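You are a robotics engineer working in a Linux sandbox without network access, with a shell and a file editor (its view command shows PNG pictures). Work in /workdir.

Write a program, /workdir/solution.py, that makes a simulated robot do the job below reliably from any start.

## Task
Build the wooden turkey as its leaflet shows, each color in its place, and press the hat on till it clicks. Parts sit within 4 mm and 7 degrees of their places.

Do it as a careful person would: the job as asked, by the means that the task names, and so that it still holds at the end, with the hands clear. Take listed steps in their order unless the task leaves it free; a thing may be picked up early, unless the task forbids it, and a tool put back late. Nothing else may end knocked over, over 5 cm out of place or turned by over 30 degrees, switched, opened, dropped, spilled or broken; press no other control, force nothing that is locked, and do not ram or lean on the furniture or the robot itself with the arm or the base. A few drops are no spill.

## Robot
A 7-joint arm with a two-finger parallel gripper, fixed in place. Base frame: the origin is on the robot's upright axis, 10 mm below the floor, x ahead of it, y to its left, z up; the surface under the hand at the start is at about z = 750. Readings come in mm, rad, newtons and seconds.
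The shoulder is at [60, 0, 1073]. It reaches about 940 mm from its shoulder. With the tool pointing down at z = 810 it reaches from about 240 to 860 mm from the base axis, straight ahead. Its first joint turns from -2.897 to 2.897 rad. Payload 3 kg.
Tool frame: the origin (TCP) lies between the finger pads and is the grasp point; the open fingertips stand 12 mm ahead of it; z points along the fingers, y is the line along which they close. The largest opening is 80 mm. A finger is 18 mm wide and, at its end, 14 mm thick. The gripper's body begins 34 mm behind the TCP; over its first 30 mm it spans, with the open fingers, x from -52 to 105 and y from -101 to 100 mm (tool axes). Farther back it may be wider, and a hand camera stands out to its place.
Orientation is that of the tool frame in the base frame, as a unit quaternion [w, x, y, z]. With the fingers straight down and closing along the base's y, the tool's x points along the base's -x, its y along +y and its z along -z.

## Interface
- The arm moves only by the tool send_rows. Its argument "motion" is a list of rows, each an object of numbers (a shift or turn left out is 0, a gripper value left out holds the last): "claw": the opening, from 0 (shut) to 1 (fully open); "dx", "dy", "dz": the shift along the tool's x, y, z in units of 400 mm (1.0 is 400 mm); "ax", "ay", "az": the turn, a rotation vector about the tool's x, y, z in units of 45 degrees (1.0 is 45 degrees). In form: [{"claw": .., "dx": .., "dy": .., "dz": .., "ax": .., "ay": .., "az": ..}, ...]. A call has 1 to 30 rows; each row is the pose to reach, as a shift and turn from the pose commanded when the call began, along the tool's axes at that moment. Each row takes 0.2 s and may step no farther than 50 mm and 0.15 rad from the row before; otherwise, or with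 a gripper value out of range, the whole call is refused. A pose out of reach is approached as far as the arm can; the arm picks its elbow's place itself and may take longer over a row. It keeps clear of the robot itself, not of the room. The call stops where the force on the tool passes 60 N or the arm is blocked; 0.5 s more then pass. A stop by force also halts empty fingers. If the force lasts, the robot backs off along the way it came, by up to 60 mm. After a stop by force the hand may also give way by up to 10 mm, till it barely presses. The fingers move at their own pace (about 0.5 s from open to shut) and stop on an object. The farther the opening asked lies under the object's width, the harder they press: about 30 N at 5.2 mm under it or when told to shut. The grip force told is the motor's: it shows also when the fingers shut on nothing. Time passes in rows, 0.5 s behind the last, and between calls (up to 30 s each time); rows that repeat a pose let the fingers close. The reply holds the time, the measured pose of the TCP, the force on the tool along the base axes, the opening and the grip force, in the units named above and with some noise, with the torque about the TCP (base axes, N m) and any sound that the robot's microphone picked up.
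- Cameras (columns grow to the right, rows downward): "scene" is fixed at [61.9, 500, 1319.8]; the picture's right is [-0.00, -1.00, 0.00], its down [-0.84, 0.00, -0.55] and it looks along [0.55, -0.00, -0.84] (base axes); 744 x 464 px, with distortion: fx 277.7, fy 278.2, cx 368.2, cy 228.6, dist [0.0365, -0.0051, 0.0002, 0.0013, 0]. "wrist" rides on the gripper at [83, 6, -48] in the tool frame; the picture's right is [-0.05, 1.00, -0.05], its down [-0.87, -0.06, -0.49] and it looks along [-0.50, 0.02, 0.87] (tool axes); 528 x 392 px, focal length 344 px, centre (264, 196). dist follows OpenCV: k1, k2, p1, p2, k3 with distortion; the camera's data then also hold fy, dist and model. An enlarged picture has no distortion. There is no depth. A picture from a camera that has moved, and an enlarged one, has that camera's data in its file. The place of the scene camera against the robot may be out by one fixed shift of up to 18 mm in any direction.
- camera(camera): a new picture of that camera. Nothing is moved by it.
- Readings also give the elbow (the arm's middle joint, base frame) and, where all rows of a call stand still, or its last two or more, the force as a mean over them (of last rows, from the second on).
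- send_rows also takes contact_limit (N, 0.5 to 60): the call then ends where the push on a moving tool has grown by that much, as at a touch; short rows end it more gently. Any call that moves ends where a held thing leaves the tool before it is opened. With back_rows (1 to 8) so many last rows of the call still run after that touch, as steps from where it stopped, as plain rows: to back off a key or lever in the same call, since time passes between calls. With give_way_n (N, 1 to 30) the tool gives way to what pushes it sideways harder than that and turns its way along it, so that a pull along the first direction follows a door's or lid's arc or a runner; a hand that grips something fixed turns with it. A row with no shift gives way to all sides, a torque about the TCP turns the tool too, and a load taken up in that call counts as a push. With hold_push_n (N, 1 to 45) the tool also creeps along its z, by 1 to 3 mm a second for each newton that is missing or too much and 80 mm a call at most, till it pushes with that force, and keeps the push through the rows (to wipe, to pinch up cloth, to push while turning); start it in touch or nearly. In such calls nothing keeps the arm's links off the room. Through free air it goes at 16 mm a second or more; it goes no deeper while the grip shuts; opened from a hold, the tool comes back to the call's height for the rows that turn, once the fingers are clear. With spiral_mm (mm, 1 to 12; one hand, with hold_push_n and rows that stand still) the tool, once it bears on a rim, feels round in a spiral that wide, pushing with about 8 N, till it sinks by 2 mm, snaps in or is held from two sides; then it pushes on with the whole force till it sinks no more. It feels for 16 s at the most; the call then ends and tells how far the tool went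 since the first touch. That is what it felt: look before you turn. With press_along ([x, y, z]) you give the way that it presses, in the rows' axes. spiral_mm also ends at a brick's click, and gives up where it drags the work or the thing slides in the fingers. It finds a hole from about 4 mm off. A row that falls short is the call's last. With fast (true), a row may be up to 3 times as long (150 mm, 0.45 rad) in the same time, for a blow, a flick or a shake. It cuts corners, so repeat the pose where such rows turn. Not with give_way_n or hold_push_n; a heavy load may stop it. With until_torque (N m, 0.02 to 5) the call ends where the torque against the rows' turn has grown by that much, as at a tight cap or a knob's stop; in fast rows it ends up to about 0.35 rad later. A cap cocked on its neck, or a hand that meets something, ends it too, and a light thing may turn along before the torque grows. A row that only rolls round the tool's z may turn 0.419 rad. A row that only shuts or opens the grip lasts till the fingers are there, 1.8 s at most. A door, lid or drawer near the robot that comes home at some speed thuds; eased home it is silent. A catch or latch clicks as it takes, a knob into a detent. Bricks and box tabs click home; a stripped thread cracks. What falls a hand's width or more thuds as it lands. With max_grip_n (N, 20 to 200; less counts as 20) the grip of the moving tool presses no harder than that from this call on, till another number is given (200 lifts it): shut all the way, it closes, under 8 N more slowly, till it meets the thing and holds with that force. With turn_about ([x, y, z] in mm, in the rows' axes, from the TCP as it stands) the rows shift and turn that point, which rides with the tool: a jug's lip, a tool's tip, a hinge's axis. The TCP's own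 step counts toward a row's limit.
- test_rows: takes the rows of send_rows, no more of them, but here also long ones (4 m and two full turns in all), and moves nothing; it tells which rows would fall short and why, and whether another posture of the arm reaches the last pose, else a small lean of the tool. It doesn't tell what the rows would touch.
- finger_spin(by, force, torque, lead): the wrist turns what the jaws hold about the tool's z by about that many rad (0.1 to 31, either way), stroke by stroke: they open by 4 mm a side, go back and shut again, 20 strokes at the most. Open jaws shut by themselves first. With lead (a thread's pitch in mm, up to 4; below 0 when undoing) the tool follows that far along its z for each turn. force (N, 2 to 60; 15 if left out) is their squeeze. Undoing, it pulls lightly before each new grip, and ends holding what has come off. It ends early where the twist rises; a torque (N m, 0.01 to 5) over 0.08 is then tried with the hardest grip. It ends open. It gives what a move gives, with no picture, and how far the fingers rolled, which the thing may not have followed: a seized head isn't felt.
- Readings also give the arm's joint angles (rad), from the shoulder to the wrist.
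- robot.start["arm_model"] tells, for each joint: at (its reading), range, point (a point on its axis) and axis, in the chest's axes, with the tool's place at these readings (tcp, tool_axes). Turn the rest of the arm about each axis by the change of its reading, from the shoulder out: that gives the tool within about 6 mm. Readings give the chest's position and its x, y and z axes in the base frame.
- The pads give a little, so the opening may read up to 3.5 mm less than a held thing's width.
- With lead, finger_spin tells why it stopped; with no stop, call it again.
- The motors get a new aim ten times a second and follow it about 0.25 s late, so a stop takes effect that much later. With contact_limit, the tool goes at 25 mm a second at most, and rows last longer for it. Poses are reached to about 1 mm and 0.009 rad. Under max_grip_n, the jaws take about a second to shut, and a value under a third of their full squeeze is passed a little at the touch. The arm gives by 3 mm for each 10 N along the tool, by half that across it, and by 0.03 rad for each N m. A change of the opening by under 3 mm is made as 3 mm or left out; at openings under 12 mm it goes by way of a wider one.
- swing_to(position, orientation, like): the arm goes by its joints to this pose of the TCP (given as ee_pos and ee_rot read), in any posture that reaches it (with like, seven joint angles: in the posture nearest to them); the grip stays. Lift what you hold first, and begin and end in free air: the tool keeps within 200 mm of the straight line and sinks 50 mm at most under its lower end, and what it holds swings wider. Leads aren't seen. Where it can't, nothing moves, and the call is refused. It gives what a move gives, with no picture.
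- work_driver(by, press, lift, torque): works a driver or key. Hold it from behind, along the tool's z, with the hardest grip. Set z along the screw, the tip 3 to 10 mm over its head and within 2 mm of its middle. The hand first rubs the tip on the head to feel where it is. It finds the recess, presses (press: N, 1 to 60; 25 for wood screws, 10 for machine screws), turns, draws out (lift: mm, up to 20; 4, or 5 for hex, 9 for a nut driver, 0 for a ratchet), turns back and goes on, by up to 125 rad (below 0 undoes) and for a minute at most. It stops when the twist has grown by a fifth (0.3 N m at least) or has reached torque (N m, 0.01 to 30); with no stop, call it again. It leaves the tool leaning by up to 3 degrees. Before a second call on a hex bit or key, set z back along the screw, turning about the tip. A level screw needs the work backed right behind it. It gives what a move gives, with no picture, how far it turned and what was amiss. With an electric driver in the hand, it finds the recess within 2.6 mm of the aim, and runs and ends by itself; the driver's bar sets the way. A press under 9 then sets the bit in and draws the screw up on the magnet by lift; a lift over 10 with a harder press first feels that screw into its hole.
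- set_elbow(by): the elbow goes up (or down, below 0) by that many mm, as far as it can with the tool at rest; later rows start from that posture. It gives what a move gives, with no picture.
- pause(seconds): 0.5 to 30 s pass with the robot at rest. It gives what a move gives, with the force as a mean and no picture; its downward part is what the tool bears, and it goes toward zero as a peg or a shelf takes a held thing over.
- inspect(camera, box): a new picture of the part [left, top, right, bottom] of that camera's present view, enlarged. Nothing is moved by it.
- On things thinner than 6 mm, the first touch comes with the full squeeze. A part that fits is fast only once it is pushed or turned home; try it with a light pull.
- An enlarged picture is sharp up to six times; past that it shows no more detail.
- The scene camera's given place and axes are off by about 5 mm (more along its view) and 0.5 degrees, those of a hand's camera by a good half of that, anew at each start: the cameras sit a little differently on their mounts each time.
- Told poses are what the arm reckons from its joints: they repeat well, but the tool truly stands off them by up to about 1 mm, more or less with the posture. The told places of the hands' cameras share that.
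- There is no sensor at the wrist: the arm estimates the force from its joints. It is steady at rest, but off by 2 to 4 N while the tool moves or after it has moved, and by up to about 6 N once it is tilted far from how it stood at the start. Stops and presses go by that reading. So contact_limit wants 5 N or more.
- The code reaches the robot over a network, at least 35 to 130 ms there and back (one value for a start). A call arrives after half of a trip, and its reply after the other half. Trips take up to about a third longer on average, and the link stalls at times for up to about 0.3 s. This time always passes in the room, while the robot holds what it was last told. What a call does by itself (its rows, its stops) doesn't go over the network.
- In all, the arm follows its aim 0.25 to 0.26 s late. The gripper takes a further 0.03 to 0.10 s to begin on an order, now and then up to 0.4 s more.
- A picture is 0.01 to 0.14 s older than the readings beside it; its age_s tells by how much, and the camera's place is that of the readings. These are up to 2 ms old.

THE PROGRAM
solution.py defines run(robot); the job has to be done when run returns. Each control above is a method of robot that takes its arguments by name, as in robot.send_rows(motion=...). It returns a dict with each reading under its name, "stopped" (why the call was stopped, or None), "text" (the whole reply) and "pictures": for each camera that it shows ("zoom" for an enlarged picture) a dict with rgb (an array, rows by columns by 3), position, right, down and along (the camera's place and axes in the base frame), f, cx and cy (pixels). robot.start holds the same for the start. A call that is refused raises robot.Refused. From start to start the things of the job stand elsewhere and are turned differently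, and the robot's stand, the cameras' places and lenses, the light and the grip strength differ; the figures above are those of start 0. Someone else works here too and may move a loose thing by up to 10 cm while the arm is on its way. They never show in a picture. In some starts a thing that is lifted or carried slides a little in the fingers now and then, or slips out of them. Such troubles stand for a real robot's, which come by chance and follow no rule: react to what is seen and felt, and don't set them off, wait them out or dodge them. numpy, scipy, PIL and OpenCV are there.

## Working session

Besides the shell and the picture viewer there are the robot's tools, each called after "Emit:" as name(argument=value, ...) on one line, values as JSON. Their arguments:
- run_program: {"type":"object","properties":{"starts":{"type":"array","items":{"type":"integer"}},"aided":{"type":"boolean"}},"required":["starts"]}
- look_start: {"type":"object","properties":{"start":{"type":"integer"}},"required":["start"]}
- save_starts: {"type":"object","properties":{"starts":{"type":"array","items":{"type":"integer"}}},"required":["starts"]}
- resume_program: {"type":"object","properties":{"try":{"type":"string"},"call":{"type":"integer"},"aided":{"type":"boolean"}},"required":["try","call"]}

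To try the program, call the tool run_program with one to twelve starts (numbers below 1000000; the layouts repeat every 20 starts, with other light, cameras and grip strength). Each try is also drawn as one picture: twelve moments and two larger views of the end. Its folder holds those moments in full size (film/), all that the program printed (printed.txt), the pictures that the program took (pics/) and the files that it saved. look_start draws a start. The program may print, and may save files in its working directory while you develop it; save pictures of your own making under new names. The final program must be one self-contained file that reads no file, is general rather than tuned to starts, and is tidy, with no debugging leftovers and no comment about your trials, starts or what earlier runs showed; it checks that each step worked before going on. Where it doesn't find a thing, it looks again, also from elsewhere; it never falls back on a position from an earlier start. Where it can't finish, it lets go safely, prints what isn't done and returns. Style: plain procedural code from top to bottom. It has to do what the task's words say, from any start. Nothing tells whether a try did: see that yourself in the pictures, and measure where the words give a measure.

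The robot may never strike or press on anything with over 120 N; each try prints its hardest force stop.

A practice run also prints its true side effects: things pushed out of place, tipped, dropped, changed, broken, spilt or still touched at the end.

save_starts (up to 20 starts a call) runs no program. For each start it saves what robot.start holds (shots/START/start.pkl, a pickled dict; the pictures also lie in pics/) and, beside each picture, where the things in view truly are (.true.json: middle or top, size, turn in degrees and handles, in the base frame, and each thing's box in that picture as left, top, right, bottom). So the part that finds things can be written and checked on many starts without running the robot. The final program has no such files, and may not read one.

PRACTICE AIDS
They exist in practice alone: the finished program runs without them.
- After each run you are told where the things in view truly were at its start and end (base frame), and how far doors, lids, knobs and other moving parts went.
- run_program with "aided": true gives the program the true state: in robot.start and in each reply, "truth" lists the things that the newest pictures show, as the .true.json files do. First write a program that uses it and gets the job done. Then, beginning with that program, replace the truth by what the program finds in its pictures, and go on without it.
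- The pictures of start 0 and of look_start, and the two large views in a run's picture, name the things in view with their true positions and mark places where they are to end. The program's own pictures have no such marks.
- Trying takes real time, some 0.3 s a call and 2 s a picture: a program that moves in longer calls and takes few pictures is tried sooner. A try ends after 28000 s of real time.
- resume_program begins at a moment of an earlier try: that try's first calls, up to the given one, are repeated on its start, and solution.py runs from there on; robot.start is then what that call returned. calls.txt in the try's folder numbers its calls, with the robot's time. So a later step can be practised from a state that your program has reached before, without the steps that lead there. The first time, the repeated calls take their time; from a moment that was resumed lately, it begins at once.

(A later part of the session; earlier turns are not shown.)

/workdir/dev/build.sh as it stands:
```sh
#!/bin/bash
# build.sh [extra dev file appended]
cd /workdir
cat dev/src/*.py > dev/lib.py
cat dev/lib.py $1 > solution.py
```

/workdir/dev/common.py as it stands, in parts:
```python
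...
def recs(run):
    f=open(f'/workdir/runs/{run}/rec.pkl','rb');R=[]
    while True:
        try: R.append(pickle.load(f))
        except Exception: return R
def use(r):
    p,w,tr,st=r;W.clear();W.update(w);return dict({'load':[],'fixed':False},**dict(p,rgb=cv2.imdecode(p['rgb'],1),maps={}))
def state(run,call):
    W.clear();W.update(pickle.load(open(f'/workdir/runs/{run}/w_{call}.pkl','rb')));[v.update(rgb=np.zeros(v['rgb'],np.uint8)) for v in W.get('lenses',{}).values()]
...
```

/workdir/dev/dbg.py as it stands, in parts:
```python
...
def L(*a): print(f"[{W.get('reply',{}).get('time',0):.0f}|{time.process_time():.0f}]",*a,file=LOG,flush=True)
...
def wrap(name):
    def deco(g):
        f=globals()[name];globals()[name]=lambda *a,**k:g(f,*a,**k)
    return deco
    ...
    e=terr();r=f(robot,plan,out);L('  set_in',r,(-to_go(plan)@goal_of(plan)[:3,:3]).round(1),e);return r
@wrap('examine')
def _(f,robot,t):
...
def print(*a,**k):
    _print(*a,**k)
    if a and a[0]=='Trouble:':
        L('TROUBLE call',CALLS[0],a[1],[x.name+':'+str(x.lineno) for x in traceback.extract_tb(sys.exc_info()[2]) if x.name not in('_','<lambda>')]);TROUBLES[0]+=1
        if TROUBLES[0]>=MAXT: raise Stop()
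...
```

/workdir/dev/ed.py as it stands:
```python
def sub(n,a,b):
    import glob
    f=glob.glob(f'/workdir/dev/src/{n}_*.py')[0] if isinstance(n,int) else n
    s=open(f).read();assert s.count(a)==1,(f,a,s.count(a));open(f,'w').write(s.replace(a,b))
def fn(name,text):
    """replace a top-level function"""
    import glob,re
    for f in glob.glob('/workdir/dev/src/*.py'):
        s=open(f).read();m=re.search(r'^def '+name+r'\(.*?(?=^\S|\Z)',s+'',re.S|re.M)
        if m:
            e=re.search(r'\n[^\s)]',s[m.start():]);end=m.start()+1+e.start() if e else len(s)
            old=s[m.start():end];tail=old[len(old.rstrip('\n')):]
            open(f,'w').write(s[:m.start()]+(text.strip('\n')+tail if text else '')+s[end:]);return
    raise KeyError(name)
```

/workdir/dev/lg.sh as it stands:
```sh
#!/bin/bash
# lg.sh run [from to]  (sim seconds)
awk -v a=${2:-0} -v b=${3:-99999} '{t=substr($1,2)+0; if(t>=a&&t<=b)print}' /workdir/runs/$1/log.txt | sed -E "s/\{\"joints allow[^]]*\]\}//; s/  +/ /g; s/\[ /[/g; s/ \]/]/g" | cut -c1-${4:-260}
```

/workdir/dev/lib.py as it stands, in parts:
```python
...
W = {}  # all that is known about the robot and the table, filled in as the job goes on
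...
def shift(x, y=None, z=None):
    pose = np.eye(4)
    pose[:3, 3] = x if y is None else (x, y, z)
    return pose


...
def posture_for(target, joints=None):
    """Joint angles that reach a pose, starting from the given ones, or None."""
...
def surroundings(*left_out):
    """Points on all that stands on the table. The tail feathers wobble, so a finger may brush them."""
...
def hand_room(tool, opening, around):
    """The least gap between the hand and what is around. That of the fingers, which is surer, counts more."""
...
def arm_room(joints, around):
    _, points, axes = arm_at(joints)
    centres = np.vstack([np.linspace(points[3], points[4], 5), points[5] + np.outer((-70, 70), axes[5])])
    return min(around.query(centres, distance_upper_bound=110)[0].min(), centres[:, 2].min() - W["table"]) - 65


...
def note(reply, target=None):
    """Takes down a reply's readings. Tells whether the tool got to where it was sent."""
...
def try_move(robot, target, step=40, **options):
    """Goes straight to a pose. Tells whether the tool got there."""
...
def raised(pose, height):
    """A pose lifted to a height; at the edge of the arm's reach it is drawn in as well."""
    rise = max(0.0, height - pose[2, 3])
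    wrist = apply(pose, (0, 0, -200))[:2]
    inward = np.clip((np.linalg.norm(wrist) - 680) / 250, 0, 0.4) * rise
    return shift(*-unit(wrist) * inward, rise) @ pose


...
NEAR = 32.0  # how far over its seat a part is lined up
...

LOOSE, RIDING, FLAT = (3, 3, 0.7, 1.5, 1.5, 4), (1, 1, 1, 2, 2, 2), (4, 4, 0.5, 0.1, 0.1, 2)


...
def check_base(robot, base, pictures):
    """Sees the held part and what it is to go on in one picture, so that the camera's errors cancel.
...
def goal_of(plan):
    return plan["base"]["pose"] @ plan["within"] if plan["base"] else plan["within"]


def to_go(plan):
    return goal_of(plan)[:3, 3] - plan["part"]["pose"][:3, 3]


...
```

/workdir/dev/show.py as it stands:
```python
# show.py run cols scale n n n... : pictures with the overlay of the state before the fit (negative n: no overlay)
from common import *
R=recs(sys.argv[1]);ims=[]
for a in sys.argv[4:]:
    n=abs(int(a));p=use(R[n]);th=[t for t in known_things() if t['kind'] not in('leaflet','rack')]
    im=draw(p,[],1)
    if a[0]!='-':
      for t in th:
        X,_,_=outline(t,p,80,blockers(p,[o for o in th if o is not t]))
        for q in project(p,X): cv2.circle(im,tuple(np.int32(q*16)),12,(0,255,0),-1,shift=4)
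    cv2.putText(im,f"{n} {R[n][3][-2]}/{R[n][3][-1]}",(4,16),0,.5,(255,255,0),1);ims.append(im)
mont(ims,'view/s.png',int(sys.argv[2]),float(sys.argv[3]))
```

```bash
cd /workdir/dev; cat > /tmp/e.py <<'E'
from ed import *
sub(6,'''LOOSE, RIDING, FLAT = (3, 3, 0.7, 1.5, 1.5, 4), (1, 1, 1, 2, 2, 2), (4, 4, 0.5, 0.1, 0.1, 2)
''','''LOOSE, RIDING, FLAT = (3, 3, 0.7, 1.5, 1.5, 4), (1, 1, 1, 2, 2, 2), (4, 4, 0.5, 0.1, 0.1, 2)  # spreads of a fit
RIMS = {"body": 17.5, "holder": 9.5, "peg": 7.0, "head": 5.0}  # a part that stops higher over its seat has missed it
ASIDES = ((2, 0), (-2, 0), (1, 1.8), (-1, -1.8), (-1, 1.8), (1, -1.8))  # where it is then tried
''')
fn('press','''
def press(robot, out, force):
    """Presses the held part toward its seat, and eases off again."""
    if force > 45:
        try_move(robot, shift(-out * force / 2.5) @ W["aim"], 1, contact_limit=force)
    else:
        along = (-out @ W["aim"][:3, :3]).tolist()
        note(robot.send_rows(motion=[{"dz": 0.0}] * 15, hold_push_n=force, press_along=along))
    for _ in range(4):
        push = W["force"] @ out
        if push < 5:
            break
        try_move(robot, shift(out * max(1, 0.2 * push)) @ W["aim"], 2)
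    W["aim"] = W["tool"]
''')
fn('set_in','''
def lower(robot, plan, out, seat, height):
    """Lowers the tool from a height toward a pose, till the part bears. Returns how far that is from home."""
    if try_move(robot, shift(out * height) @ seat, 2, contact_limit=7):
        try_move(robot, shift(-out) @ seat, 1.2, contact_limit=7)
    return -to_go(plan) @ out


def set_in(robot, plan, out):
    """Sets the held part into its seat, and feels for that where it is upright. Tells whether it is home."""
    base, W["clicked"] = plan["base"], False
    across = goal_of(plan)[:3, 1::-1]
    seat = shift(to_go(plan) + W["tool"][:3, 3] - W["aim"][:3, 3]) @ W["aim"]
    if W["misses"] > 1:
        seat = shift(across @ ASIDES[(W["misses"] - 2) % len(ASIDES)]) @ seat
    short = lower(robot, plan, out, seat, NEAR - 5)
    if not base:
        return short < 12
    rim = RIMS[base["kind"]]
    for aside in ASIDES:
        if rim < short < rim + 8 and out[2] > 0.95:
            try_move(robot, shift(out * 4) @ W["aim"], 2)
            short = lower(robot, plan, out, shift(across @ aside) @ seat, short + 4)
    if 2 < short < rim:
        try_move(robot, shift(-out * short) @ W["aim"], 1.2, contact_limit=11)
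    if base["kind"] == "head":
        for force in (44, 56):
            if not W["clicked"] and -to_go(plan) @ out < 4.5:
                press(robot, out, force)
        return W["clicked"]
    if base is W["body"] and -to_go(plan) @ out < 3.5:
        check_base(robot, base, [])
    return -to_go(plan) @ out < 3.5 and np.linalg.norm(to_go(plan)) < 7
''')
sub('/workdir/dev/dbg.py','''@wrap('examine')''','''@wrap('lower')
def _(f,*a):
    r=f(*a);r>2 and L('  lower short',round(r,1));return r
@wrap('examine')''')
E
PYTHONPATH=$PYTHONPATH:. python /tmp/e.py; ./build.sh dev/dbg.py; cd ..; dev/lg.sh 024_start72 90 1065 200 | grep -E "PUSHB|BODY|PUT|set_in False|MEASURE|TROUBLE|stopped"
```

```text
[123|53] PUSHBODY 130
[184|53] BODY 32 [0.91, 0.91, 0.4, 0.36] [-4.4 -0.6 -0.6 0. 0.1 -0.1]
[214|55] PUT call 126 orange large cost 0.3 to body
[271|62] PUT call 162 red large cost 1.7 to body
[287|63] mv [-0.2 -0. 0.] F [0. -0.1 -0.1] stopped in row 24: the force on the tool changed by as much as was ask 
[323|64] PUT call 198 orange large cost 0.1 to body
[375|65] PUT call 234 red large cost 0.4 to body
[392|65] mv [-0.5 -0.1 0.7] F [0.1 -0.2 0.5] stopped in row 24: the force on the tool changed by as much as was ask 
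[428|66] PUT call 270 yellow large cost 0.6 to body
[509|73] PUT call 318 cream small cost 2.1 to body
[568|76] PUT call 355 cream small cost 3.6 to body
[592|78] MEASURE 100 [0.75, 0.8, 0.79] [-0.1 0.2 0.2 -1.1 -0.1 -1.5] true-est [-0.3 -0.4 0.8] tilt 80 80.3 
[592|78] PUT call 372 cream small cost 0.7 to body
[613|78] mv [-11.4 -5.3 17.5] F [-5.4 -1.8 6.1] stopped in row 9: the force on the tool changed by as much as was aske 
[613|78] set_in False [0.1 -0.1 20.5] true-est [-0.7 0.1 1.8] tilt 36 36.2
[631|80] MEASURE 107 [0.82, 0.81, 0.83] [0.5 0.2 0.3 0.5 -4.2 1.] true-est [0.5 -0.4 0.8] tilt 76 75.5 
[631|80] PUT call 399 cream small cost 0.7 to body
[653|80] mv [-0.6 -0.4 0.4] F [-1.9 -0.2 1.5] stopped in row 24: the force on the tool changed by as much as was ask 
[698|86] PUT call 439 green small cost 1.8 to body
[715|86] mv [4.9 2.2 24.5] F [-0.9 -0.7 1.5] stopped in row 8: the force on the tool changed by as much as was aske 
[733|86] set_in False [0.8 0.1 24.] true-est [-1.6 -0.1 5.1] tilt 10 11.9
[749|88] MEASURE 122 [0.87, 0.86, 0.86] [-0.7 0.3 4.3 -0.1 -1.1 0.1] true-est [0.6 -0.2 0.3] tilt 50 50.3 
[749|88] PUT call 465 green small cost 0.2 to body
[802|91] PUT call 501 green small cost 3.5 to body
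[890|101] PUT call 551 dark wing cost 2.4 to body
[916|103] MEASURE 149 [0.7, 0.46, 0.69] [-0.5 -0.1 -0.1 0.2 -0.6 1.3] true-est [0.1 -0.6 0.3] tilt 44 43.9 
[916|103] PUT call 568 dark wing cost 1.3 to body
[974|106] PUT call 607 dark wing cost 4.0 to body
[1000|108] MEASURE 163 [0.83, 0.83, 0.84] [0.1 0.1 -0.1 0.2 0.6 -0.3] true-est [-0.7 -0.6 0.9] tilt 17 17.6 
[1000|108] PUT call 624 dark wing cost 1.9 to body
[1020|108] mv [-0.6 -0.1 0.6] F [-1.6 -1. -0.8] stopped in row 24: the force on the tool changed by as much as was ask 
```

```bash
cd /workdir; ls runs/024_start72 | grep -v "^w_" ; ls runs/024_start72/film
```

```text
calls.txt
film
film.png
log.txt
pics
printed.txt
rec.pkl
solution.py
w0.pkl
00_0s.png
01_41s.png
02_76s.png
03_157s.png
04_224s.png
05_314s.png
06_489s.png
07_678s.png
08_885s.png
09_1041s.png
10_1219s.png
11_1386s.png
```

View /workdir/runs/024_start72/film.png

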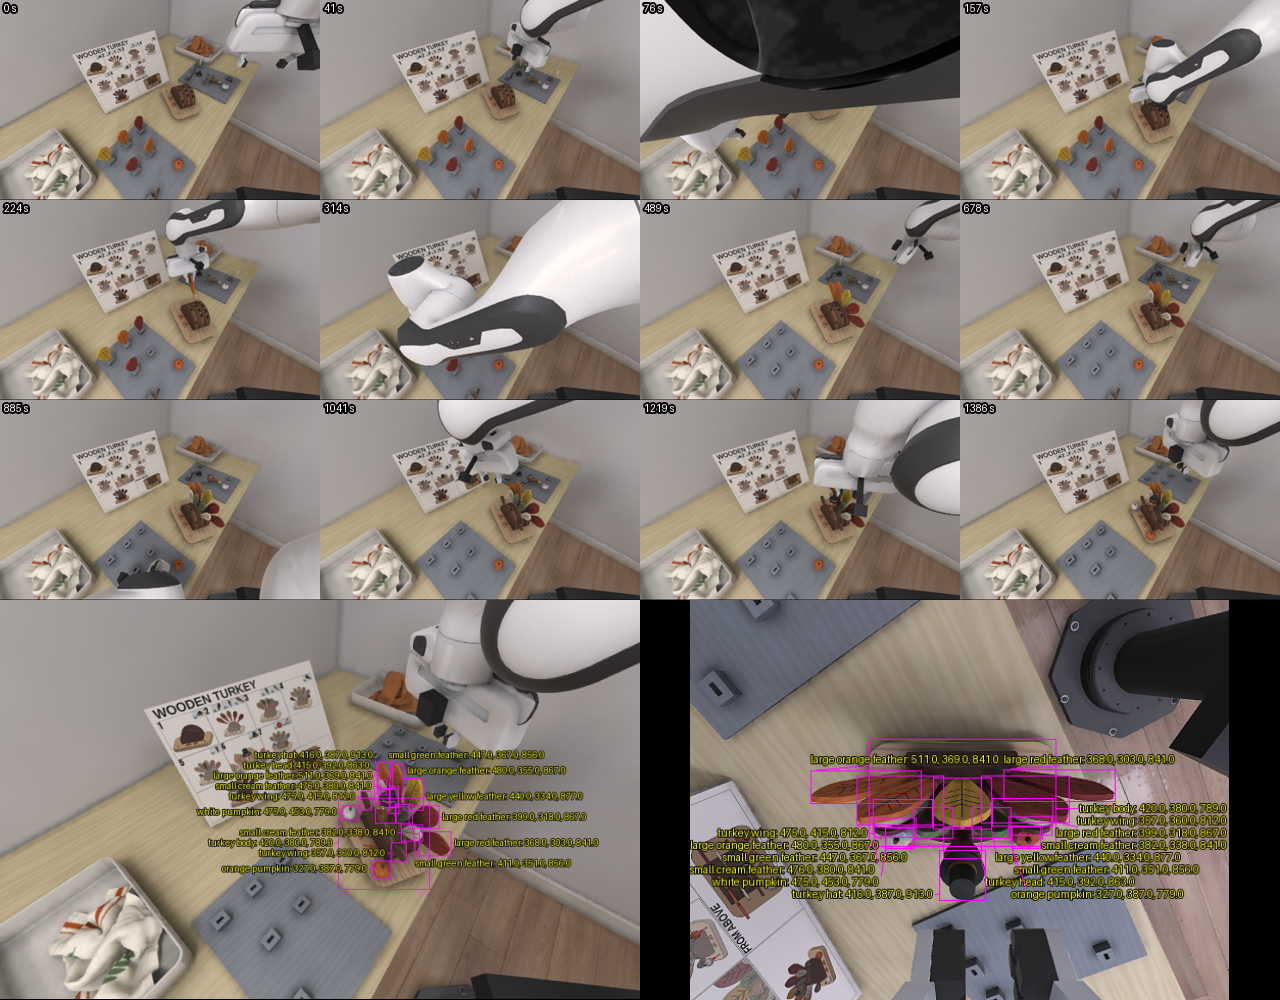

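Emit:
run_program(starts=[62,60,70,64,65,66], aided=true)

```text
start 62: the program ran to its end; ended at 1273 s after 845 calls; force stops 0; side effects: none; picture: runs/025_start62/film.png
truly, at the start (base frame, mm): turkey body middle [651.0, 110.0, 787.0], turned -164.0 degrees; large red feather middle [466.0, 442.0, 807.0], turned -77.0 degrees; large orange feather middle [485.0, 363.0, 807.0], turned -77.0 degrees; large yellow feather middle [551.0, 504.0, 807.0], turned -77.0 degrees; large red feather middle [589.0, 347.0, 807.0], turned -77.0 degrees; large orange feather middle [570.0, 425.0, 807.0], turned -77.0 degrees; small cream feather middle [752.0, -154.0, 789.0], turned -74.0 degrees; small green feather middle [753.0, -242.0, 789.0], turned 103.0 degrees; small green feather middle [693.0, -88.0, 789.0], turned -69.0 degrees; small cream feather middle [344.0, 467.0, 789.0], turned -75.0 degrees; turkey wing middle [632.0, -145.0, 779.0], turned -78.0 degrees; turkey wing middle [538.0, -290.0, 779.0], turned 99.0 degrees; turkey head middle [655.0, -396.0, 751.0], turned -51.0 degrees; white pumpkin middle [594.0, -254.0, 764.0], turned 115.0 degrees; orange pumpkin middle [368.0, 318.0, 764.0], turned -21.0 degrees; turkey hat middle [701.0, -257.0, 760.0], turned 56.0 degrees
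truly, at the end (base frame, mm): turkey body middle [587.0, 91.0, 787.0], turned -165.0 degrees; large red feather middle [558.0, 34.0, 864.0], turned 15.0 degrees; large orange feather middle [525.0, 26.0, 838.0], turned 15.0 degrees; large yellow feather middle [600.0, 46.0, 873.0], turned -163.0 degrees; large red feather middle [675.0, 66.0, 838.0], turned -165.0 degrees; large orange feather middle [642.0, 57.0, 864.0], turned -165.0 degrees; small cream feather middle [545.0, 57.0, 838.0], turned 15.0 degrees; small green feather middle [575.0, 66.0, 853.0], turned -165.0 degrees; small green feather middle [612.0, 75.0, 853.0], turned 15.0 degrees; small cream feather middle [642.0, 83.0, 838.0], turned 15.0 degrees; turkey wing middle [647.0, 116.0, 810.0], turned 15.0 degrees; turkey wing middle [524.0, 83.0, 810.0], turned -165.0 degrees; turkey head middle [584.0, 104.0, 860.0], turned -166.0 degrees; white pumpkin middle [594.0, -254.0, 764.0], turned 115.0 degrees; orange pumpkin middle [367.0, 317.0, 764.0], turned -21.0 degrees; turkey hat middle [586.0, 100.0, 909.0], turned 50.0 degrees
royro cggc wo 0.923
Trouble: a move fell short (None)
Trouble: no black hat was found
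Trouble: no black hat was found

start 60: the program ran to its end; ended at 1339 s after 947 calls; force stops 0; side effects: turkey hat is still touched; turkey right was pushed out of place; picture: runs/025_start60/film.png
truly, at the start (base frame, mm): turkey body middle [423.0, 423.0, 800.0], turned 125.0 degrees; large orange feather middle [235.0, 598.0, 820.0], turned -48.0 degrees; large red feather middle [340.0, 635.0, 820.0], turned -48.0 degrees; large yellow feather middle [225.0, 763.0, 820.0], turned -48.0 degrees; large orange feather middle [282.0, 699.0, 820.0], turned -48.0 degrees; large red feather middle [177.0, 662.0, 820.0], turned -48.0 degrees; small green feather middle [565.0, 264.0, 801.0], turned -60.0 degrees; small green feather middle [58.0, 598.0, 801.0], turned -49.0 degrees; small cream feather middle [723.0, 218.0, 801.0], turned -40.0 degrees; small cream feather middle [689.0, 266.0, 801.0], turned -54.0 degrees; turkey wing middle [639.0, 335.0, 791.0], turned 127.0 degrees; turkey wing middle [537.0, 69.0, 791.0], turned 133.0 degrees; turkey head middle [672.0, 171.0, 771.0], turned 133.0 degrees; orange pumpkin middle [161.0, 480.0, 775.0], turned 57.0 degrees; white pumpkin middle [454.0, 146.0, 775.0], turned 1.0 degrees; turkey hat middle [622.0, 101.0, 770.0], turned -26.0 degrees
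truly, at the end (base frame, mm): turkey body middle [467.0, 306.0, 800.0], turned 150.0 degrees; large orange feather middle [513.0, 220.0, 853.0], turned 150.0 degrees; large red feather middle [370.0, 302.0, 853.0], turned -30.0 degrees; large yellow feather middle [442.0, 263.0, 891.0], turned -30.0 degrees; large orange feather middle [401.0, 285.0, 881.0], turned -30.0 degrees; large red feather middle [482.0, 239.0, 881.0], turned 150.0 degrees; small green feather middle [472.0, 275.0, 870.0], turned -30.0 degrees; small green feather middle [501.0, 258.0, 854.0], turned -30.0 degrees; small cream feather middle [438.0, 296.0, 870.0], turned 150.0 degrees; small cream feather middle [408.0, 311.0, 854.0], turned 150.0 degrees; turkey wing middle [531.0, 280.0, 824.0], turned 150.0 degrees; turkey wing middle [413.0, 347.0, 824.0], turned -30.0 degrees; turkey head middle [423.0, 194.0, 1032.0], turned 148.0 degrees; orange pumpkin middle [160.0, 480.0, 775.0], turned 57.0 degrees; white pumpkin middle [536.0, 21.0, 775.0], turned 23.0 degrees; turkey hat middle [449.0, 240.0, 1036.0], turned -32.0 degrees
oryor ggcc ow 0.977
Trouble: a move fell short (None)
Trouble: a move fell short (stopped in row 5: the force on the tool changed by as much as was asked; the commanded pose now lies on the row's line, as far along as the tool got)
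Trouble: the body is not where it was thought to be

start 70: the program ran to its end; ended at 595 s after 428 calls; force stops 0; side effects: turkey large2 is still touched; picture: runs/025_start70/film.png
truly, at the start (base frame, mm): turkey body middle [476.0, 524.0, 797.0], turned -75.0 degrees; large orange feather middle [242.0, 605.0, 818.0], turned -38.0 degrees; large red feather middle [339.0, 660.0, 818.0], turned -38.0 degrees; large yellow feather middle [206.0, 766.0, 818.0], turned -38.0 degrees; large orange feather middle [272.0, 713.0, 818.0], turned -38.0 degrees; large red feather middle [175.0, 659.0, 818.0], turned -38.0 degrees; small green feather middle [803.0, 322.0, 799.0], turned 161.0 degrees; small green feather middle [111.0, 593.0, 799.0], turned 137.0 degrees; small cream feather middle [644.0, 307.0, 799.0], turned 154.0 degrees; small cream feather middle [707.0, 158.0, 799.0], turned 154.0 degrees; turkey wing middle [705.0, 394.0, 789.0], turned 134.0 degrees; turkey wing middle [623.0, 415.0, 789.0], turned 164.0 degrees; turkey head middle [719.0, 331.0, 767.0], turned -82.0 degrees; orange pumpkin middle [573.0, 258.0, 773.0], turned -140.0 degrees; white pumpkin middle [196.0, 502.0, 773.0], turned 164.0 degrees; turkey hat middle [745.0, 106.0, 766.0], turned -79.0 degrees
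truly, at the end (base frame, mm): turkey body middle [475.0, 525.0, 797.0], turned -75.0 degrees; large orange feather middle [501.0, 617.0, 851.0], turned -75.0 degrees; large red feather middle [545.0, 459.0, 851.0], turned 105.0 degrees; large yellow feather middle [206.0, 767.0, 818.0], turned -38.0 degrees; large orange feather middle [536.0, 493.0, 878.0], turned 105.0 degrees; large red feather middle [511.0, 582.0, 878.0], turned -75.0 degrees; small green feather middle [803.0, 322.0, 799.0], turned 161.0 degrees; small green feather middle [111.0, 593.0, 799.0], turned 137.0 degrees; small cream feather middle [644.0, 307.0, 799.0], turned 154.0 degrees; small cream feather middle [707.0, 158.0, 799.0], turned 154.0 degrees; turkey wing middle [705.0, 394.0, 789.0], turned 134.0 degrees; turkey wing middle [623.0, 415.0, 789.0], turned 164.0 degrees; turkey head middle [719.0, 331.0, 767.0], turned -82.0 degrees; orange pumpkin middle [573.0, 258.0, 773.0], turned -140.0 degrees; white pumpkin middle [196.0, 502.0, 773.0], turned 164.0 degrees; turkey hat middle [745.0, 106.0, 766.0], turned -79.0 degrees
oryor ggcc ow 0.977
Trouble: something is in the way to the yellow large
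Trouble: something is in the way to the yellow large
Trouble: something is in the way to the yellow large

start 64: the program ran to its end; ended at 654 s after 454 calls; force stops 0; side effects: none; picture: runs/025_start64/film.png
truly, at the start (base frame, mm): turkey body middle [423.0, 499.0, 790.0], turned -120.0 degrees; large red feather middle [290.0, 646.0, 810.0], turned -31.0 degrees; large orange feather middle [217.0, 688.0, 810.0], turned -31.0 degrees; large yellow feather middle [145.0, 731.0, 810.0], turned -31.0 degrees; large red feather middle [129.0, 623.0, 810.0], turned -31.0 degrees; large orange feather middle [202.0, 579.0, 810.0], turned -31.0 degrees; small green feather middle [613.0, 302.0, 791.0], turned 165.0 degrees; small cream feather middle [658.0, 403.0, 791.0], turned -17.0 degrees; small green feather middle [701.0, 167.0, 791.0], turned -15.0 degrees; small cream feather middle [48.0, 545.0, 791.0], turned -31.0 degrees; turkey wing middle [605.0, 382.0, 782.0], turned -34.0 degrees; turkey wing middle [761.0, 348.0, 782.0], turned -25.0 degrees; turkey head middle [756.0, 272.0, 762.0], turned 159.0 degrees; orange pumpkin middle [169.0, 469.0, 766.0], turned -136.0 degrees; white pumpkin middle [692.0, 341.0, 766.0], turned 89.0 degrees; turkey hat middle [575.0, 218.0, 761.0], turned 26.0 degrees
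truly, at the end (base frame, mm): turkey body middle [389.0, 441.0, 790.0], turned -120.0 degrees; large red feather middle [472.0, 486.0, 843.0], turned -120.0 degrees; large orange feather middle [454.0, 456.0, 870.0], turned -120.0 degrees; large yellow feather middle [431.0, 416.0, 880.0], turned -120.0 degrees; large red feather middle [409.0, 377.0, 870.0], turned 60.0 degrees; large orange feather middle [391.0, 346.0, 843.0], turned -120.0 degrees; small green feather middle [613.0, 302.0, 791.0], turned 165.0 degrees; small cream feather middle [658.0, 403.0, 791.0], turned -17.0 degrees; small green feather middle [436.0, 475.0, 844.0], turned -120.0 degrees; small cream feather middle [382.0, 383.0, 844.0], turned 60.0 degrees; turkey wing middle [605.0, 382.0, 782.0], turned -34.0 degrees; turkey wing middle [761.0, 348.0, 782.0], turned -25.0 degrees; turkey head middle [756.0, 272.0, 762.0], turned 159.0 degrees; orange pumpkin middle [169.0, 469.0, 766.0], turned -136.0 degrees; white pumpkin middle [692.0, 341.0, 766.0], turned 89.0 degrees; turkey hat middle [575.0, 218.0, 761.0], turned 26.0 degrees
royro gcgc ow 0.967
Trouble: a pose is out of reach
Trouble: there is no free way to a pose
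Trouble: there is no free way to a pose

start 65: the program ran to its end; ended at 1148 s after 785 calls; force stops 0; side effects: none; picture: runs/025_start65/film.png
truly, at the start (base frame, mm): turkey body middle [537.0, 217.0, 785.0], turned 60.0 degrees; large orange feather middle [377.0, 462.0, 805.0], turned -58.0 degrees; large red feather middle [270.0, 443.0, 805.0], turned -58.0 degrees; large yellow feather middle [332.0, 531.0, 805.0], turned -58.0 degrees; large red feather middle [421.0, 392.0, 805.0], turned -58.0 degrees; large orange feather middle [315.0, 373.0, 805.0], turned -58.0 degrees; small green feather middle [724.0, -21.0, 787.0], turned 139.0 degrees; small cream feather middle [191.0, 416.0, 787.0], turned 106.0 degrees; small cream feather middle [770.0, -70.0, 787.0], turned 150.0 degrees; small green feather middle [651.0, -175.0, 787.0], turned -36.0 degrees; turkey wing middle [665.0, 66.0, 777.0], turned 136.0 degrees; turkey wing middle [626.0, -34.0, 777.0], turned -43.0 degrees; turkey head middle [642.0, -104.0, 756.0], turned -177.0 degrees; white pumpkin middle [244.0, 298.0, 761.0], turned 104.0 degrees; orange pumpkin middle [539.0, -77.0, 761.0], turned 0.0 degrees; turkey hat middle [617.0, -236.0, 757.0], turned 172.0 degrees
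truly, at the end (base frame, mm): turkey body middle [506.0, 163.0, 785.0], turned 60.0 degrees; large orange feather middle [504.0, 257.0, 837.0], turned -120.0 degrees; large red feather middle [442.0, 149.0, 864.0], turned -120.0 degrees; large yellow feather middle [463.0, 188.0, 874.0], turned -120.0 degrees; large red feather middle [486.0, 227.0, 864.0], turned -120.0 degrees; large orange feather middle [424.0, 119.0, 837.0], turned 60.0 degrees; small green feather middle [512.0, 220.0, 838.0], turned 60.0 degrees; small cream feather middle [496.0, 192.0, 853.0], turned 60.0 degrees; small cream feather middle [478.0, 157.0, 853.0], turned -120.0 degrees; small green feather middle [461.0, 130.0, 838.0], turned 60.0 degrees; turkey wing middle [481.0, 102.0, 809.0], turned 60.0 degrees; turkey wing middle [546.0, 216.0, 809.0], turned 60.0 degrees; turkey head middle [518.0, 157.0, 860.0], turned 60.0 degrees; white pumpkin middle [504.0, 70.0, 775.0], turned 9.0 degrees; orange pumpkin middle [585.0, 212.0, 775.0], turned 24.0 degrees; turkey hat middle [514.0, 159.0, 910.0], turned -22.0 degrees
oryro gccg wo 0.948
The turkey is built.

start 66: the program ran to its end; ended at 1455 s after 905 calls; force stops 0; side effects: none; picture: runs/025_start66/film.png
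truly, at the start (base frame, mm): turkey body middle [425.0, 396.0, 778.0], turned -121.0 degrees; large red feather middle [149.0, 646.0, 798.0], turned -44.0 degrees; large orange feather middle [208.0, 589.0, 798.0], turned -44.0 degrees; large yellow feather middle [188.0, 745.0, 798.0], turned -44.0 degrees; large red feather middle [305.0, 632.0, 798.0], turned -44.0 degrees; large orange feather middle [247.0, 689.0, 798.0], turned -44.0 degrees; small cream feather middle [698.0, 166.0, 780.0], turned 149.0 degrees; small green feather middle [571.0, 37.0, 780.0], turned -42.0 degrees; small green feather middle [35.0, 582.0, 780.0], turned -51.0 degrees; small cream feather middle [532.0, 211.0, 780.0], turned 126.0 degrees; turkey wing middle [627.0, 235.0, 770.0], turned -34.0 degrees; turkey wing middle [610.0, 279.0, 770.0], turned -57.0 degrees; turkey head middle [512.0, 13.0, 748.0], turned -36.0 degrees; white pumpkin middle [674.0, 54.0, 748.0], turned -7.0 degrees; orange pumpkin middle [123.0, 487.0, 755.0], turned 22.0 degrees; turkey hat middle [469.0, 88.0, 750.0], turned -20.0 degrees
truly, at the end (base frame, mm): turkey body middle [339.0, 451.0, 778.0], turned -123.0 degrees; large red feather middle [355.0, 388.0, 856.0], turned 57.0 degrees; large orange feather middle [334.0, 361.0, 830.0], turned 57.0 degrees; large yellow feather middle [380.0, 424.0, 866.0], turned -123.0 degrees; large red feather middle [421.0, 491.0, 830.0], turned -123.0 degrees; large orange feather middle [403.0, 462.0, 856.0], turned -123.0 degrees; small cream feather middle [385.0, 482.0, 830.0], turned 57.0 degrees; small green feather middle [368.0, 455.0, 845.0], turned -123.0 degrees; small green feather middle [347.0, 423.0, 845.0], turned -123.0 degrees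; small cream feather middle [330.0, 396.0, 830.0], turned -123.0 degrees; turkey wing middle [367.0, 510.0, 802.0], turned -123.0 degrees; turkey wing middle [296.0, 402.0, 802.0], turned 57.0 degrees; turkey head middle [328.0, 458.0, 852.0], turned -123.0 degrees; white pumpkin middle [346.0, 542.0, 768.0], turned -107.0 degrees; orange pumpkin middle [258.0, 408.0, 768.0], turned -81.0 degrees; turkey hat middle [332.0, 456.0, 902.0], turned -23.0 degrees
royro cggc wo 0.933
Trouble: the body is not where it was
The turkey is built.
```

```bash
cd /workdir
dev/lg.sh 025_start60 0 9999 200 | grep -E "PUSHB|BODY|FETCH|set_in False|TROUBLE" | tail -14; echo;  dev/lg.sh 025_start60 0 9999 240 | grep -v "follow .* \[[0-9]*, [0-9]*, [0-9]*, [0-9]*" | tail -42
```

```text
[830|82] FETCH call 586 brown head cost 0.5 w 35.1 tilt 10 to body
[903|87] FETCH call 634 black hat cost 0.0 w 24.2 tilt 0 to head
[949|87] TROUBLE call 663 a move fell short (None) ['run:1834', 'build:1788', 'advance:1724', 'put:1648', 'let_go:1661', 'move:691']
[1011|89] BODY 189 [0.72, 0.7, 0.48, 0.14] [0.6 0.2 0.5 -0. -0. 0.3]
[1032|93] PUSHBODY None
[1045|95] FETCH call 740 black hat cost 0.0 w 24.0 tilt 0 to head
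[1080|96] set_in False [-0.4 0.2 21.3] true-est [-0. -0.4 0.4] tilt 1 2.2
[1110|99] set_in False [0.2 0.3 20.5] true-est [0. -0.8 -1.] tilt 2 2.3
[1140|101] set_in False [0.2 2.3 20.3] true-est [-0. -0.1 -0.9] tilt 2 2.1
[1170|104] set_in False [0. -1.7 20.3] true-est [0.1 0.2 -0.6] tilt 2 2.0
[1200|107] set_in False [2.3 1.2 20.9] true-est [-0.3 0.2 -0.4] tilt 2 1.9
[1230|110] set_in False [-1.4 -0.5 20.2] true-est [-0.5 -0.1 -0.5] tilt 2 2.0
[1269|115] TROUBLE call 890 a move fell short (stopped in row 5: the force on the tool changed by as much as was asked; the commanded pose now lies on the row's line, as far along as the tool got) ['r
[1339|123] TROUBLE call 946 the body is not where it was thought to be ['run:1831', 'look_again:1814', 'find_body_again:1757']

[1190|107] follow brown head [224] [0.16, 0.15] [0. 0. 0. -0. -0. -0.] NO
[1196|107] hold 225 [0.85, 0.85, 0.87, 0.85] [0. -0. 0. 0. 0. -0.] w 22.1 
[1196|107] follow body [224, 225] [0.85, 0.84] [0.1 -0.3 -0. 0. 0. -0.] 
[1196|107] follow brown head [224, 225] [0.15, 0.15] [-0. -0. 0. 0. -0. 0.] NO
[1200|107] mv [1.2 0.6 21.8] F [0.1 0.8 -0.4] stopped in row 10: the force on the tool changed by as much as was ask 
[1200|107] lower short 20.9
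[1200|107] set_in False [2.3 1.2 20.9] true-est [-0.3 0.2 -0.4] tilt 2 1.9
[1204|107] ADV call 843
[1209|108] hold 226 [0.75, 0.74, 0.72, 0.71] [0. -0. 0. -0. 0. -0.] w 22.1 
[1214|109] hold 228 [0.83, 0.85, 0.84, 0.82] [-0. 0. 0. -0. -0. -0.] w 22.1 
[1216|109] MEASURE 229 [0.48, 0.43, 0.44] [-0.1 0.1 0.3 -0. 0.1 -0.3] true-est [0.4 -0.3 -0.3] tilt 40 40.0 
[1216|109] PUT call 853 black hat cost 0.0 to head
[1220|110] hold 230 [0.85, 0.86, 0.86, 0.86] [0. 0. 0. 0. -0. 0.] w 22.1 
[1220|110] follow body [230] [0.75, 0.75] [0. 0.1 0.1 0. -0. 0.1] 
[1220|110] follow brown head [230] [0.14, 0.15] [0. 0. 0. 0. -0. 0.] NO
[1226|110] hold 231 [0.84, 0.79, 0.86, 0.85] [0. 0. 0. -0. 0. 0.] w 22.1 
[1226|110] follow body [230, 231] [0.8, 0.8] [0. -0.2 -0. 0. -0. 0.] 
[1226|110] follow brown head [230, 231] [0.15, 0.16] [0. 0. 0. 0. -0. -0.] NO
[1230|110] mv [1.1 0.8 21.1] F [0.3 1.3 0.4] stopped in row 10: the force on the tool changed by as much as was ask 
[1230|110] lower short 20.2
[1230|110] set_in False [-1.4 -0.5 20.2] true-est [-0.5 -0.1 -0.5] tilt 2 2.0
[1233|110] ADV call 863
[1239|111] hold 232 [0.8, 0.82, 0.72, 0.76] [0. -0. 0. 0. -0. 0.] w 22.1 
[1244|111] hold 234 [0.84, 0.84, 0.85, 0.8] [0. -0. 0. 0. -0. 0.] w 22.1 
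[1246|112] MEASURE 235 [0.47, 0.43, 0.44] [0. -0.3 0.1 -0.2 -0.1 0.2] true-est [0.5 0. -0.4] tilt 40 40.0 
[1246|113] PUT call 873 black hat cost 3.0 to None
[1250|113] hold 236 [0.85, 0.77, 0.78, 0.14] [-1.4 0.8 0.5 6.5 10.1 0.2] w 21.6 UNSURE
[1250|113] ADV call 876
[1255|113] hold 237 [0.8, 0.81, 0.8, 0.69] [-0. 0.1 -1.2 2.1 3.4 0.] w 21.6 UNSURE
[1261|114] hold 239 [0.79, 0.79, 0.79, 0.81] [0. 0. 0. 0. 0. 0.] w 21.6 
[1262|115] MEASURE 240 [0.55, 0.56, 0.56] [-0.9 0. 1.3 0. 4.9 1.] true-est [0.1 -0.2 0.2] tilt 56 56.2 
[1262|115] PUT call 886 black hat cost 3.1 to None
[1267|115] hold 241 [0.04, 0.19, 0.1, 0.03] [-0. -0. 0. 0. -0. -0.] w 19.4 
[1269|115] mv [0.2 -0.4 41.5] F [1.7 1.7 0.4] stopped in row 5: the force on the tool changed by as much as was aske 
[1269|115] TROUBLE call 890 a move fell short (stopped in row 5: the force on the tool changed by as much as was asked; the commanded pose now lies on the row's line, as far along as the tool got) ['run:1834', 'build:1788', 'advance:1708', 
[1272|115] mv [-0.4 0.4 -1.4] F [0.2 1.2 -3.] None 
[1301|116] mv [-1.4 1.5 -0.3] F [1.4 1.3 -0.9] None 
[1304|116] mv [-1. 0.9 0.2] F [1.4 2.3 -2.] None 
[1306|116] mv [-1.1 1.3 -0.] F [0.5 1.9 -0.5] None 
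[1310|123] find body None 0.41 (array([467., 307., 799.]), 0)
[1339|123] TROUBLE call 946 the body is not where it was thought to be ['run:1831', 'look_again:1814', 'find_body_again:1757']
[1339|123] END
```

View /workdir/runs/025_start60/film.png

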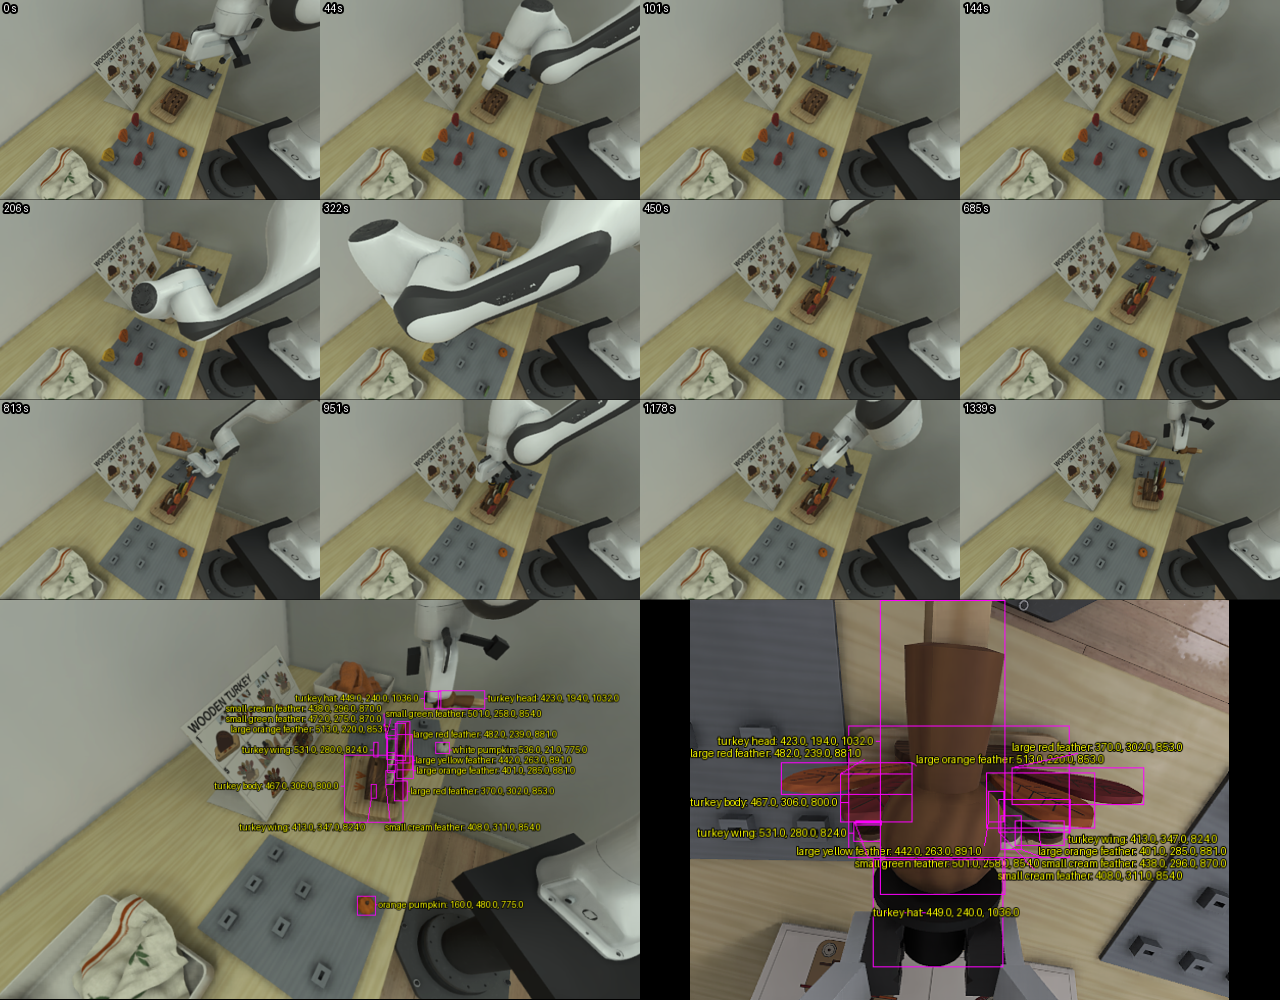

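```bash
cd /workdir; dev/lg.sh 025_start60 925 952 330; echo; dev/lg.sh 025_start62 0 9999 330 | grep -B12 -m1 TROUBLE; echo;  dev/lg.sh 025_start70 0 9999 250 | grep -B7 -m1 TROUBLE; echo;  dev/lg.sh 025_start64 0 9999 250 | grep -B7 TROUBLE | tail -14; echo;  dev/lg.sh 025_start66 0 9999 250 | grep -B5 -A8 TROUBLE
```

```text
[931|87] hold 171 [0.87, 0.89, 0.87, 0.85] [0. 0. -0. 0. 0. -0.] w 21.4 
[931|87] follow body [170, 171] [0.75, 0.75] [-0. -0. -0.2 0. -0. 0.] 
[931|87] follow brown head [170, 171] [0.71, 0.71] [-0. -0.2 -0. 0. -0. 0.2] 
[938|87] mv [0.4 0.4 2.1] F [-0.1 0.8 3.1] None 
[938|87] PUSH 44 ee_pos: [430.8, 431.9, 932.1] | wrist_force: [-1.8, -3.3, 44.2] | mean force: [-1.73, -3.07, 38.55] | ft_torque: [-0.55, 0.23, 0.01] | gripper_width: 21.4 | grasp_force: 54.0 | heard: snap
[941|87] mv None F [-1.8 -3.3 44.2] None {'heard': 'snap'}
[943|87] mv [3.2 2.7 -8.4] F [1.5 0.3 26.5] None 
[944|87] mv [2.8 2.3 -13.6] F [3.1 1.7 17.2] None 
[945|87] mv [2.3 2.1 -16.8] F [3.2 1.6 11.7] None 
[946|87] mv [2. 1.6 -19.] F [2.3 2.2 6.3] None 
[946|87] set_in True [2.6 0.7 -0.1] true-est [0. -0.6 -0.4] tilt 0 0.3
[946|87] release F [2.3 2.2 6.3]
[949|87] mv [-2. -1.5 -4.5] F [1.4 0.7 -1.4] None 
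[949|87] TROUBLE call 663 a move fell short (None) ['run:1834', 'build:1788', 'advance:1724', 'put:1648', 'let_go:1661', 'move:691']

[1092|147] follow body [179, 180] [0.86, 0.86] [0.1 0. -0. -0. -0. -0.1] 
[1092|147] follow brown head [179, 180] [0.84, 0.84] [-0. -0.1 0.1 0.1 0. -0.1] 
[1098|147] mv [0.3 0.5 1.3] F [1. -0.1 3.4] None 
[1098|147] PUSH 44 ee_pos: [587.9, 98.6, 911.3] | wrist_force: [-7.0, -3.8, 44.7] | mean force: [-6.24, -2.73, 38.33] | ft_torque: [-0.16, 0.8, 0.04] | gripper_width: 20.2 | grasp_force: 38.4 | heard: snap
[1102|147] mv None F [-7. -3.8 44.7] None {'heard': 'snap'}
[1104|147] mv [1.7 0. -10.5] F [-3.9 -3. 26.] None 
[1105|147] mv [1.6 -0.1 -15.4] F [-2.2 -2.5 15.9] None 
[1106|147] mv [1.2 0. -18.5] F [-0.7 -1.7 9.9] None 
[1107|147] mv [0.8 0. -20.5] F [0. -1.4 6.4] None 
[1107|147] set_in True [0.9 0. -2.2] true-est [0.2 -0.6 0.8] tilt 1 0.3
[1107|147] release F [0. -1.4 6.4]
[1110|147] mv [-1.3 0.1 -4.4] F [-0.1 0.6 -1.3] None 
[1110|147] TROUBLE call 708 a move fell short (None) ['run:1834', 'build:1788', 'advance:1724', 'put:1648', 'let_go:1661', 'move:691']

[350|50] ADV call 238
[354|50] mv [0. 0.4 1.9] F [0.3 -2.7 0.3] None 
[362|50] EXAMINE yellow large 67 [0.88, 0.88, 0.88, 0.06] [-0.6 0.2 -0.9 0.6 0.1 0.] at [206.1 766. 818.7] lean 2.3
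[362|51] FETCH call 249 yellow large cost 1.2 w 5.9 tilt 0 to body
[368|51] follow yellow large [68] [0.91, 0.91] [-0.3 -0.2 0. 0. 0.3 -0.1] 
[371|51] follow yellow large [69] [0.86, 0.86] [-0.1 0.2 -0.1 -0.1 0.1 -0.1] 
[374|51] mv [0. 1.2 14.5] F [0.7 -2.2 0.6] stopped in row 11: the force on the tool changed by as much as was ask 
[374|51] TROUBLE call 257 something is in the way to the yellow large ['run:1834', 'build:1788', 'advance:1722', 'fetch:1471']

[531|99] follow cream small [95] [0.89, 0.89] [-0.3 0.2 0.1 0.2 0.1 -0.3] 
[540|99] hold 96 [0.87, 0.87, 0.87, 0.75] [0.7 0.5 -0.7 0.4 -0.5 -0.4] w 31.9 
[540|99] PUT call 356 cream small cost 4.3 to body
[540|99] TROUBLE call 356 a pose is out of reach ['run:1834', 'build:1788', 'advance:1724', 'put:1640', 'travel:737']
--
[640|104] hold 124 [0.94, 0.94, 0.94, 0.94] [0. -0. 0. -0. -0. 0.] w 31.9 
[640|104] follow body [123, 124] [0.82, 0.82] [0.2 -0.7 0.5 0. -0. 0.2] 
[648|104] hold 125 [0.93, 0.94, 0.93, 0.94] [0. 0. 0. -0. -0. 0.] w 31.9 
[648|104] follow body [125] [0.76, 0.76] [-0.2 -0.5 -0. -0. 0. 0.2] 
[648|104] set_in True [-0.1 0.1 -0.2] true-est [-0. 0.4 0.3] tilt 36 36.1
[648|104] release F [0.6 -1.4 -1.3]
[652|104] ADV call 451
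[652|105] TROUBLE call 451 there is no free way to a pose ['run:1834', 'build:1788', 'advance:1716', 'examine:1445', 'close_pictures:1424', 'look_from:786', 'travel:752']
[654|105] TROUBLE call 452 there is no free way to a pose ['run:1831', 'look_again:1807', 'survey:998', 'look_from:786', 'travel:752']

[1032|104] follow body [167] [0.75, 0.74] [0.4 -0.2 -0.2 0. 0. 0.1] 
[1038|104] hold 168 [0.84, 0.85, 0.77, 0.83] [-0. -0. 0. 0. -0. -0.] w 31.4 
[1038|104] follow body [167, 168] [0.71, 0.71] [-0.2 0. 0.1 0. 0. -0.1] 
[1046|104] hold 169 [0.82, 0.83, 0.84, 0.82] [0. -0. 0. -0. -0. -0.] w 31.4 
[1046|104] follow body [169] [0.37, 0.37] [0. 0. 0. -0. -0. -0.] NO
[1046|104] TROUBLE call 660 the body is not where it was ['run:1834', 'build:1788', 'advance:1724', 'put:1647', 'set_in:1632', 'check_base:1559']
[1093|105] mv [0.1 2.4 -0.] F [1.2 0.8 -0.3] None 
[1120|106] BODY 187 [0.8, 0.75, 0.54, 0.53] [0. 0.2 0.3 0. 0. -0.2]
[1144|107] follow body [188, 189, 190, 191] [0.78, 0.78] [-0. 0.1 0. 0. -0. 0.] 
[1144|107] follow red large [188, 189, 190, 191] [0.93, 0.94] [-0.5 0.5 -0.2 0.2 3. 0.4] 
[1144|107] follow red large [188, 189, 190, 191] [0.88, 0.88] [-0.4 0.5 0.4 0.2 2.7 0.7] 
[1144|107] follow orange large [188, 189, 190, 191] [0.45, 0.43] [2.4 -0.6 0.6 0.9 -1.7 -1.2] 
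[1144|107] follow orange large [188, 189, 190, 191] [0.91, 0.91] [-1. -0.2 0. -0.2 3.2 0.5] 
[1144|107] follow yellow large [188, 189, 190, 191] [0.75, 0.95] [-0. -0.6 0.9 1.7 -0.1 0.1] 
```

```bash
cd /workdir; dev/lg.sh 025_start70 0 9999 200 | grep -B1 TROUBLE | grep mv; sed -n 255,258p runs/025_start70/calls.txt | cut -c1-300; cat > dev/x1.py <<'E'
from why import *
state('025_start64',451);print(W['joints'],W['arm']['range'].T,W['aim'].round(2));around=surroundings()
for h in range(0,400,25):
    up=raised(W['aim'],W['aim'][2,3]+h);j=posture_for(up,W['joints']);print(h,j,round(hand_room(up,W['opening'],around)),j is not None and round(arm_room(j,around)))
R=recs('025_start70');p=use(R[69]);print(W['joints'],W['tool'].round(2))
E
python dev/x1.py; python dev/show.py 025_start70 3 .8 -66 68 69
```

```text
[374|51] mv [0. 1.2 14.5] F [0.7 -2.2 0.6] stopped in row 11: the force on the tool changed by as much as was ask 
[484|61] mv [-0.5 0.8 3.7] F [-1. -1.5 0.3] stopped in row 3: the force on the tool changed by as much as was aske 
[595|70] mv [0.1 0.7 35.8] F [0.8 -2.7 1.2] stopped in row 3: the force on the tool changed by as much as was aske 
255 370.8 s pause
256 370.9 s inspect
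257 373.8 s send_rows
258 375.4 s pause
[ 2.27  0.53 -0.85  2.67  1.25 -0.44  0.96] [[-2.72 -1.59 -1.1   0.68 -2.72 -0.44 -3.51]
 [ 2.72  1.59  1.1   2.9   2.72  2.98  1.94]] [[ -0.58   0.37   0.73 331.63]
 [  0.68   0.71   0.18 363.3 ]
 [ -0.45   0.59  -0.66 901.74]
 [  0.     0.     0.     1.  ]]
0 [ 2.32  0.55 -0.9   2.68  1.21 -0.41  1.01] 35 164
25 [ 2.37  0.49 -0.95  2.63  1.44 -0.41  0.72] 39 185
50 [ 2.44  0.43 -1.03  2.57  1.67 -0.43  0.44] 40 202
75 None 40 False
100 None 40 False
125 None 40 False
150 None 40 False
175 None 40 False
200 None 40 False
225 None 40 False
250 None 40 False
275 None 40 False
300 None 40 False
325 None 40 False
350 None 40 False
375 None 40 False
[ 1.36  0.94  0.04  1.04 -0.04  1.16 -1.07] [[  0.78  -0.62   0.   204.4 ]
 [ -0.62  -0.78   0.   763.9 ]
 [  0.    -0.    -1.   910.1 ]
 [  0.     0.     0.     1.  ]]
```

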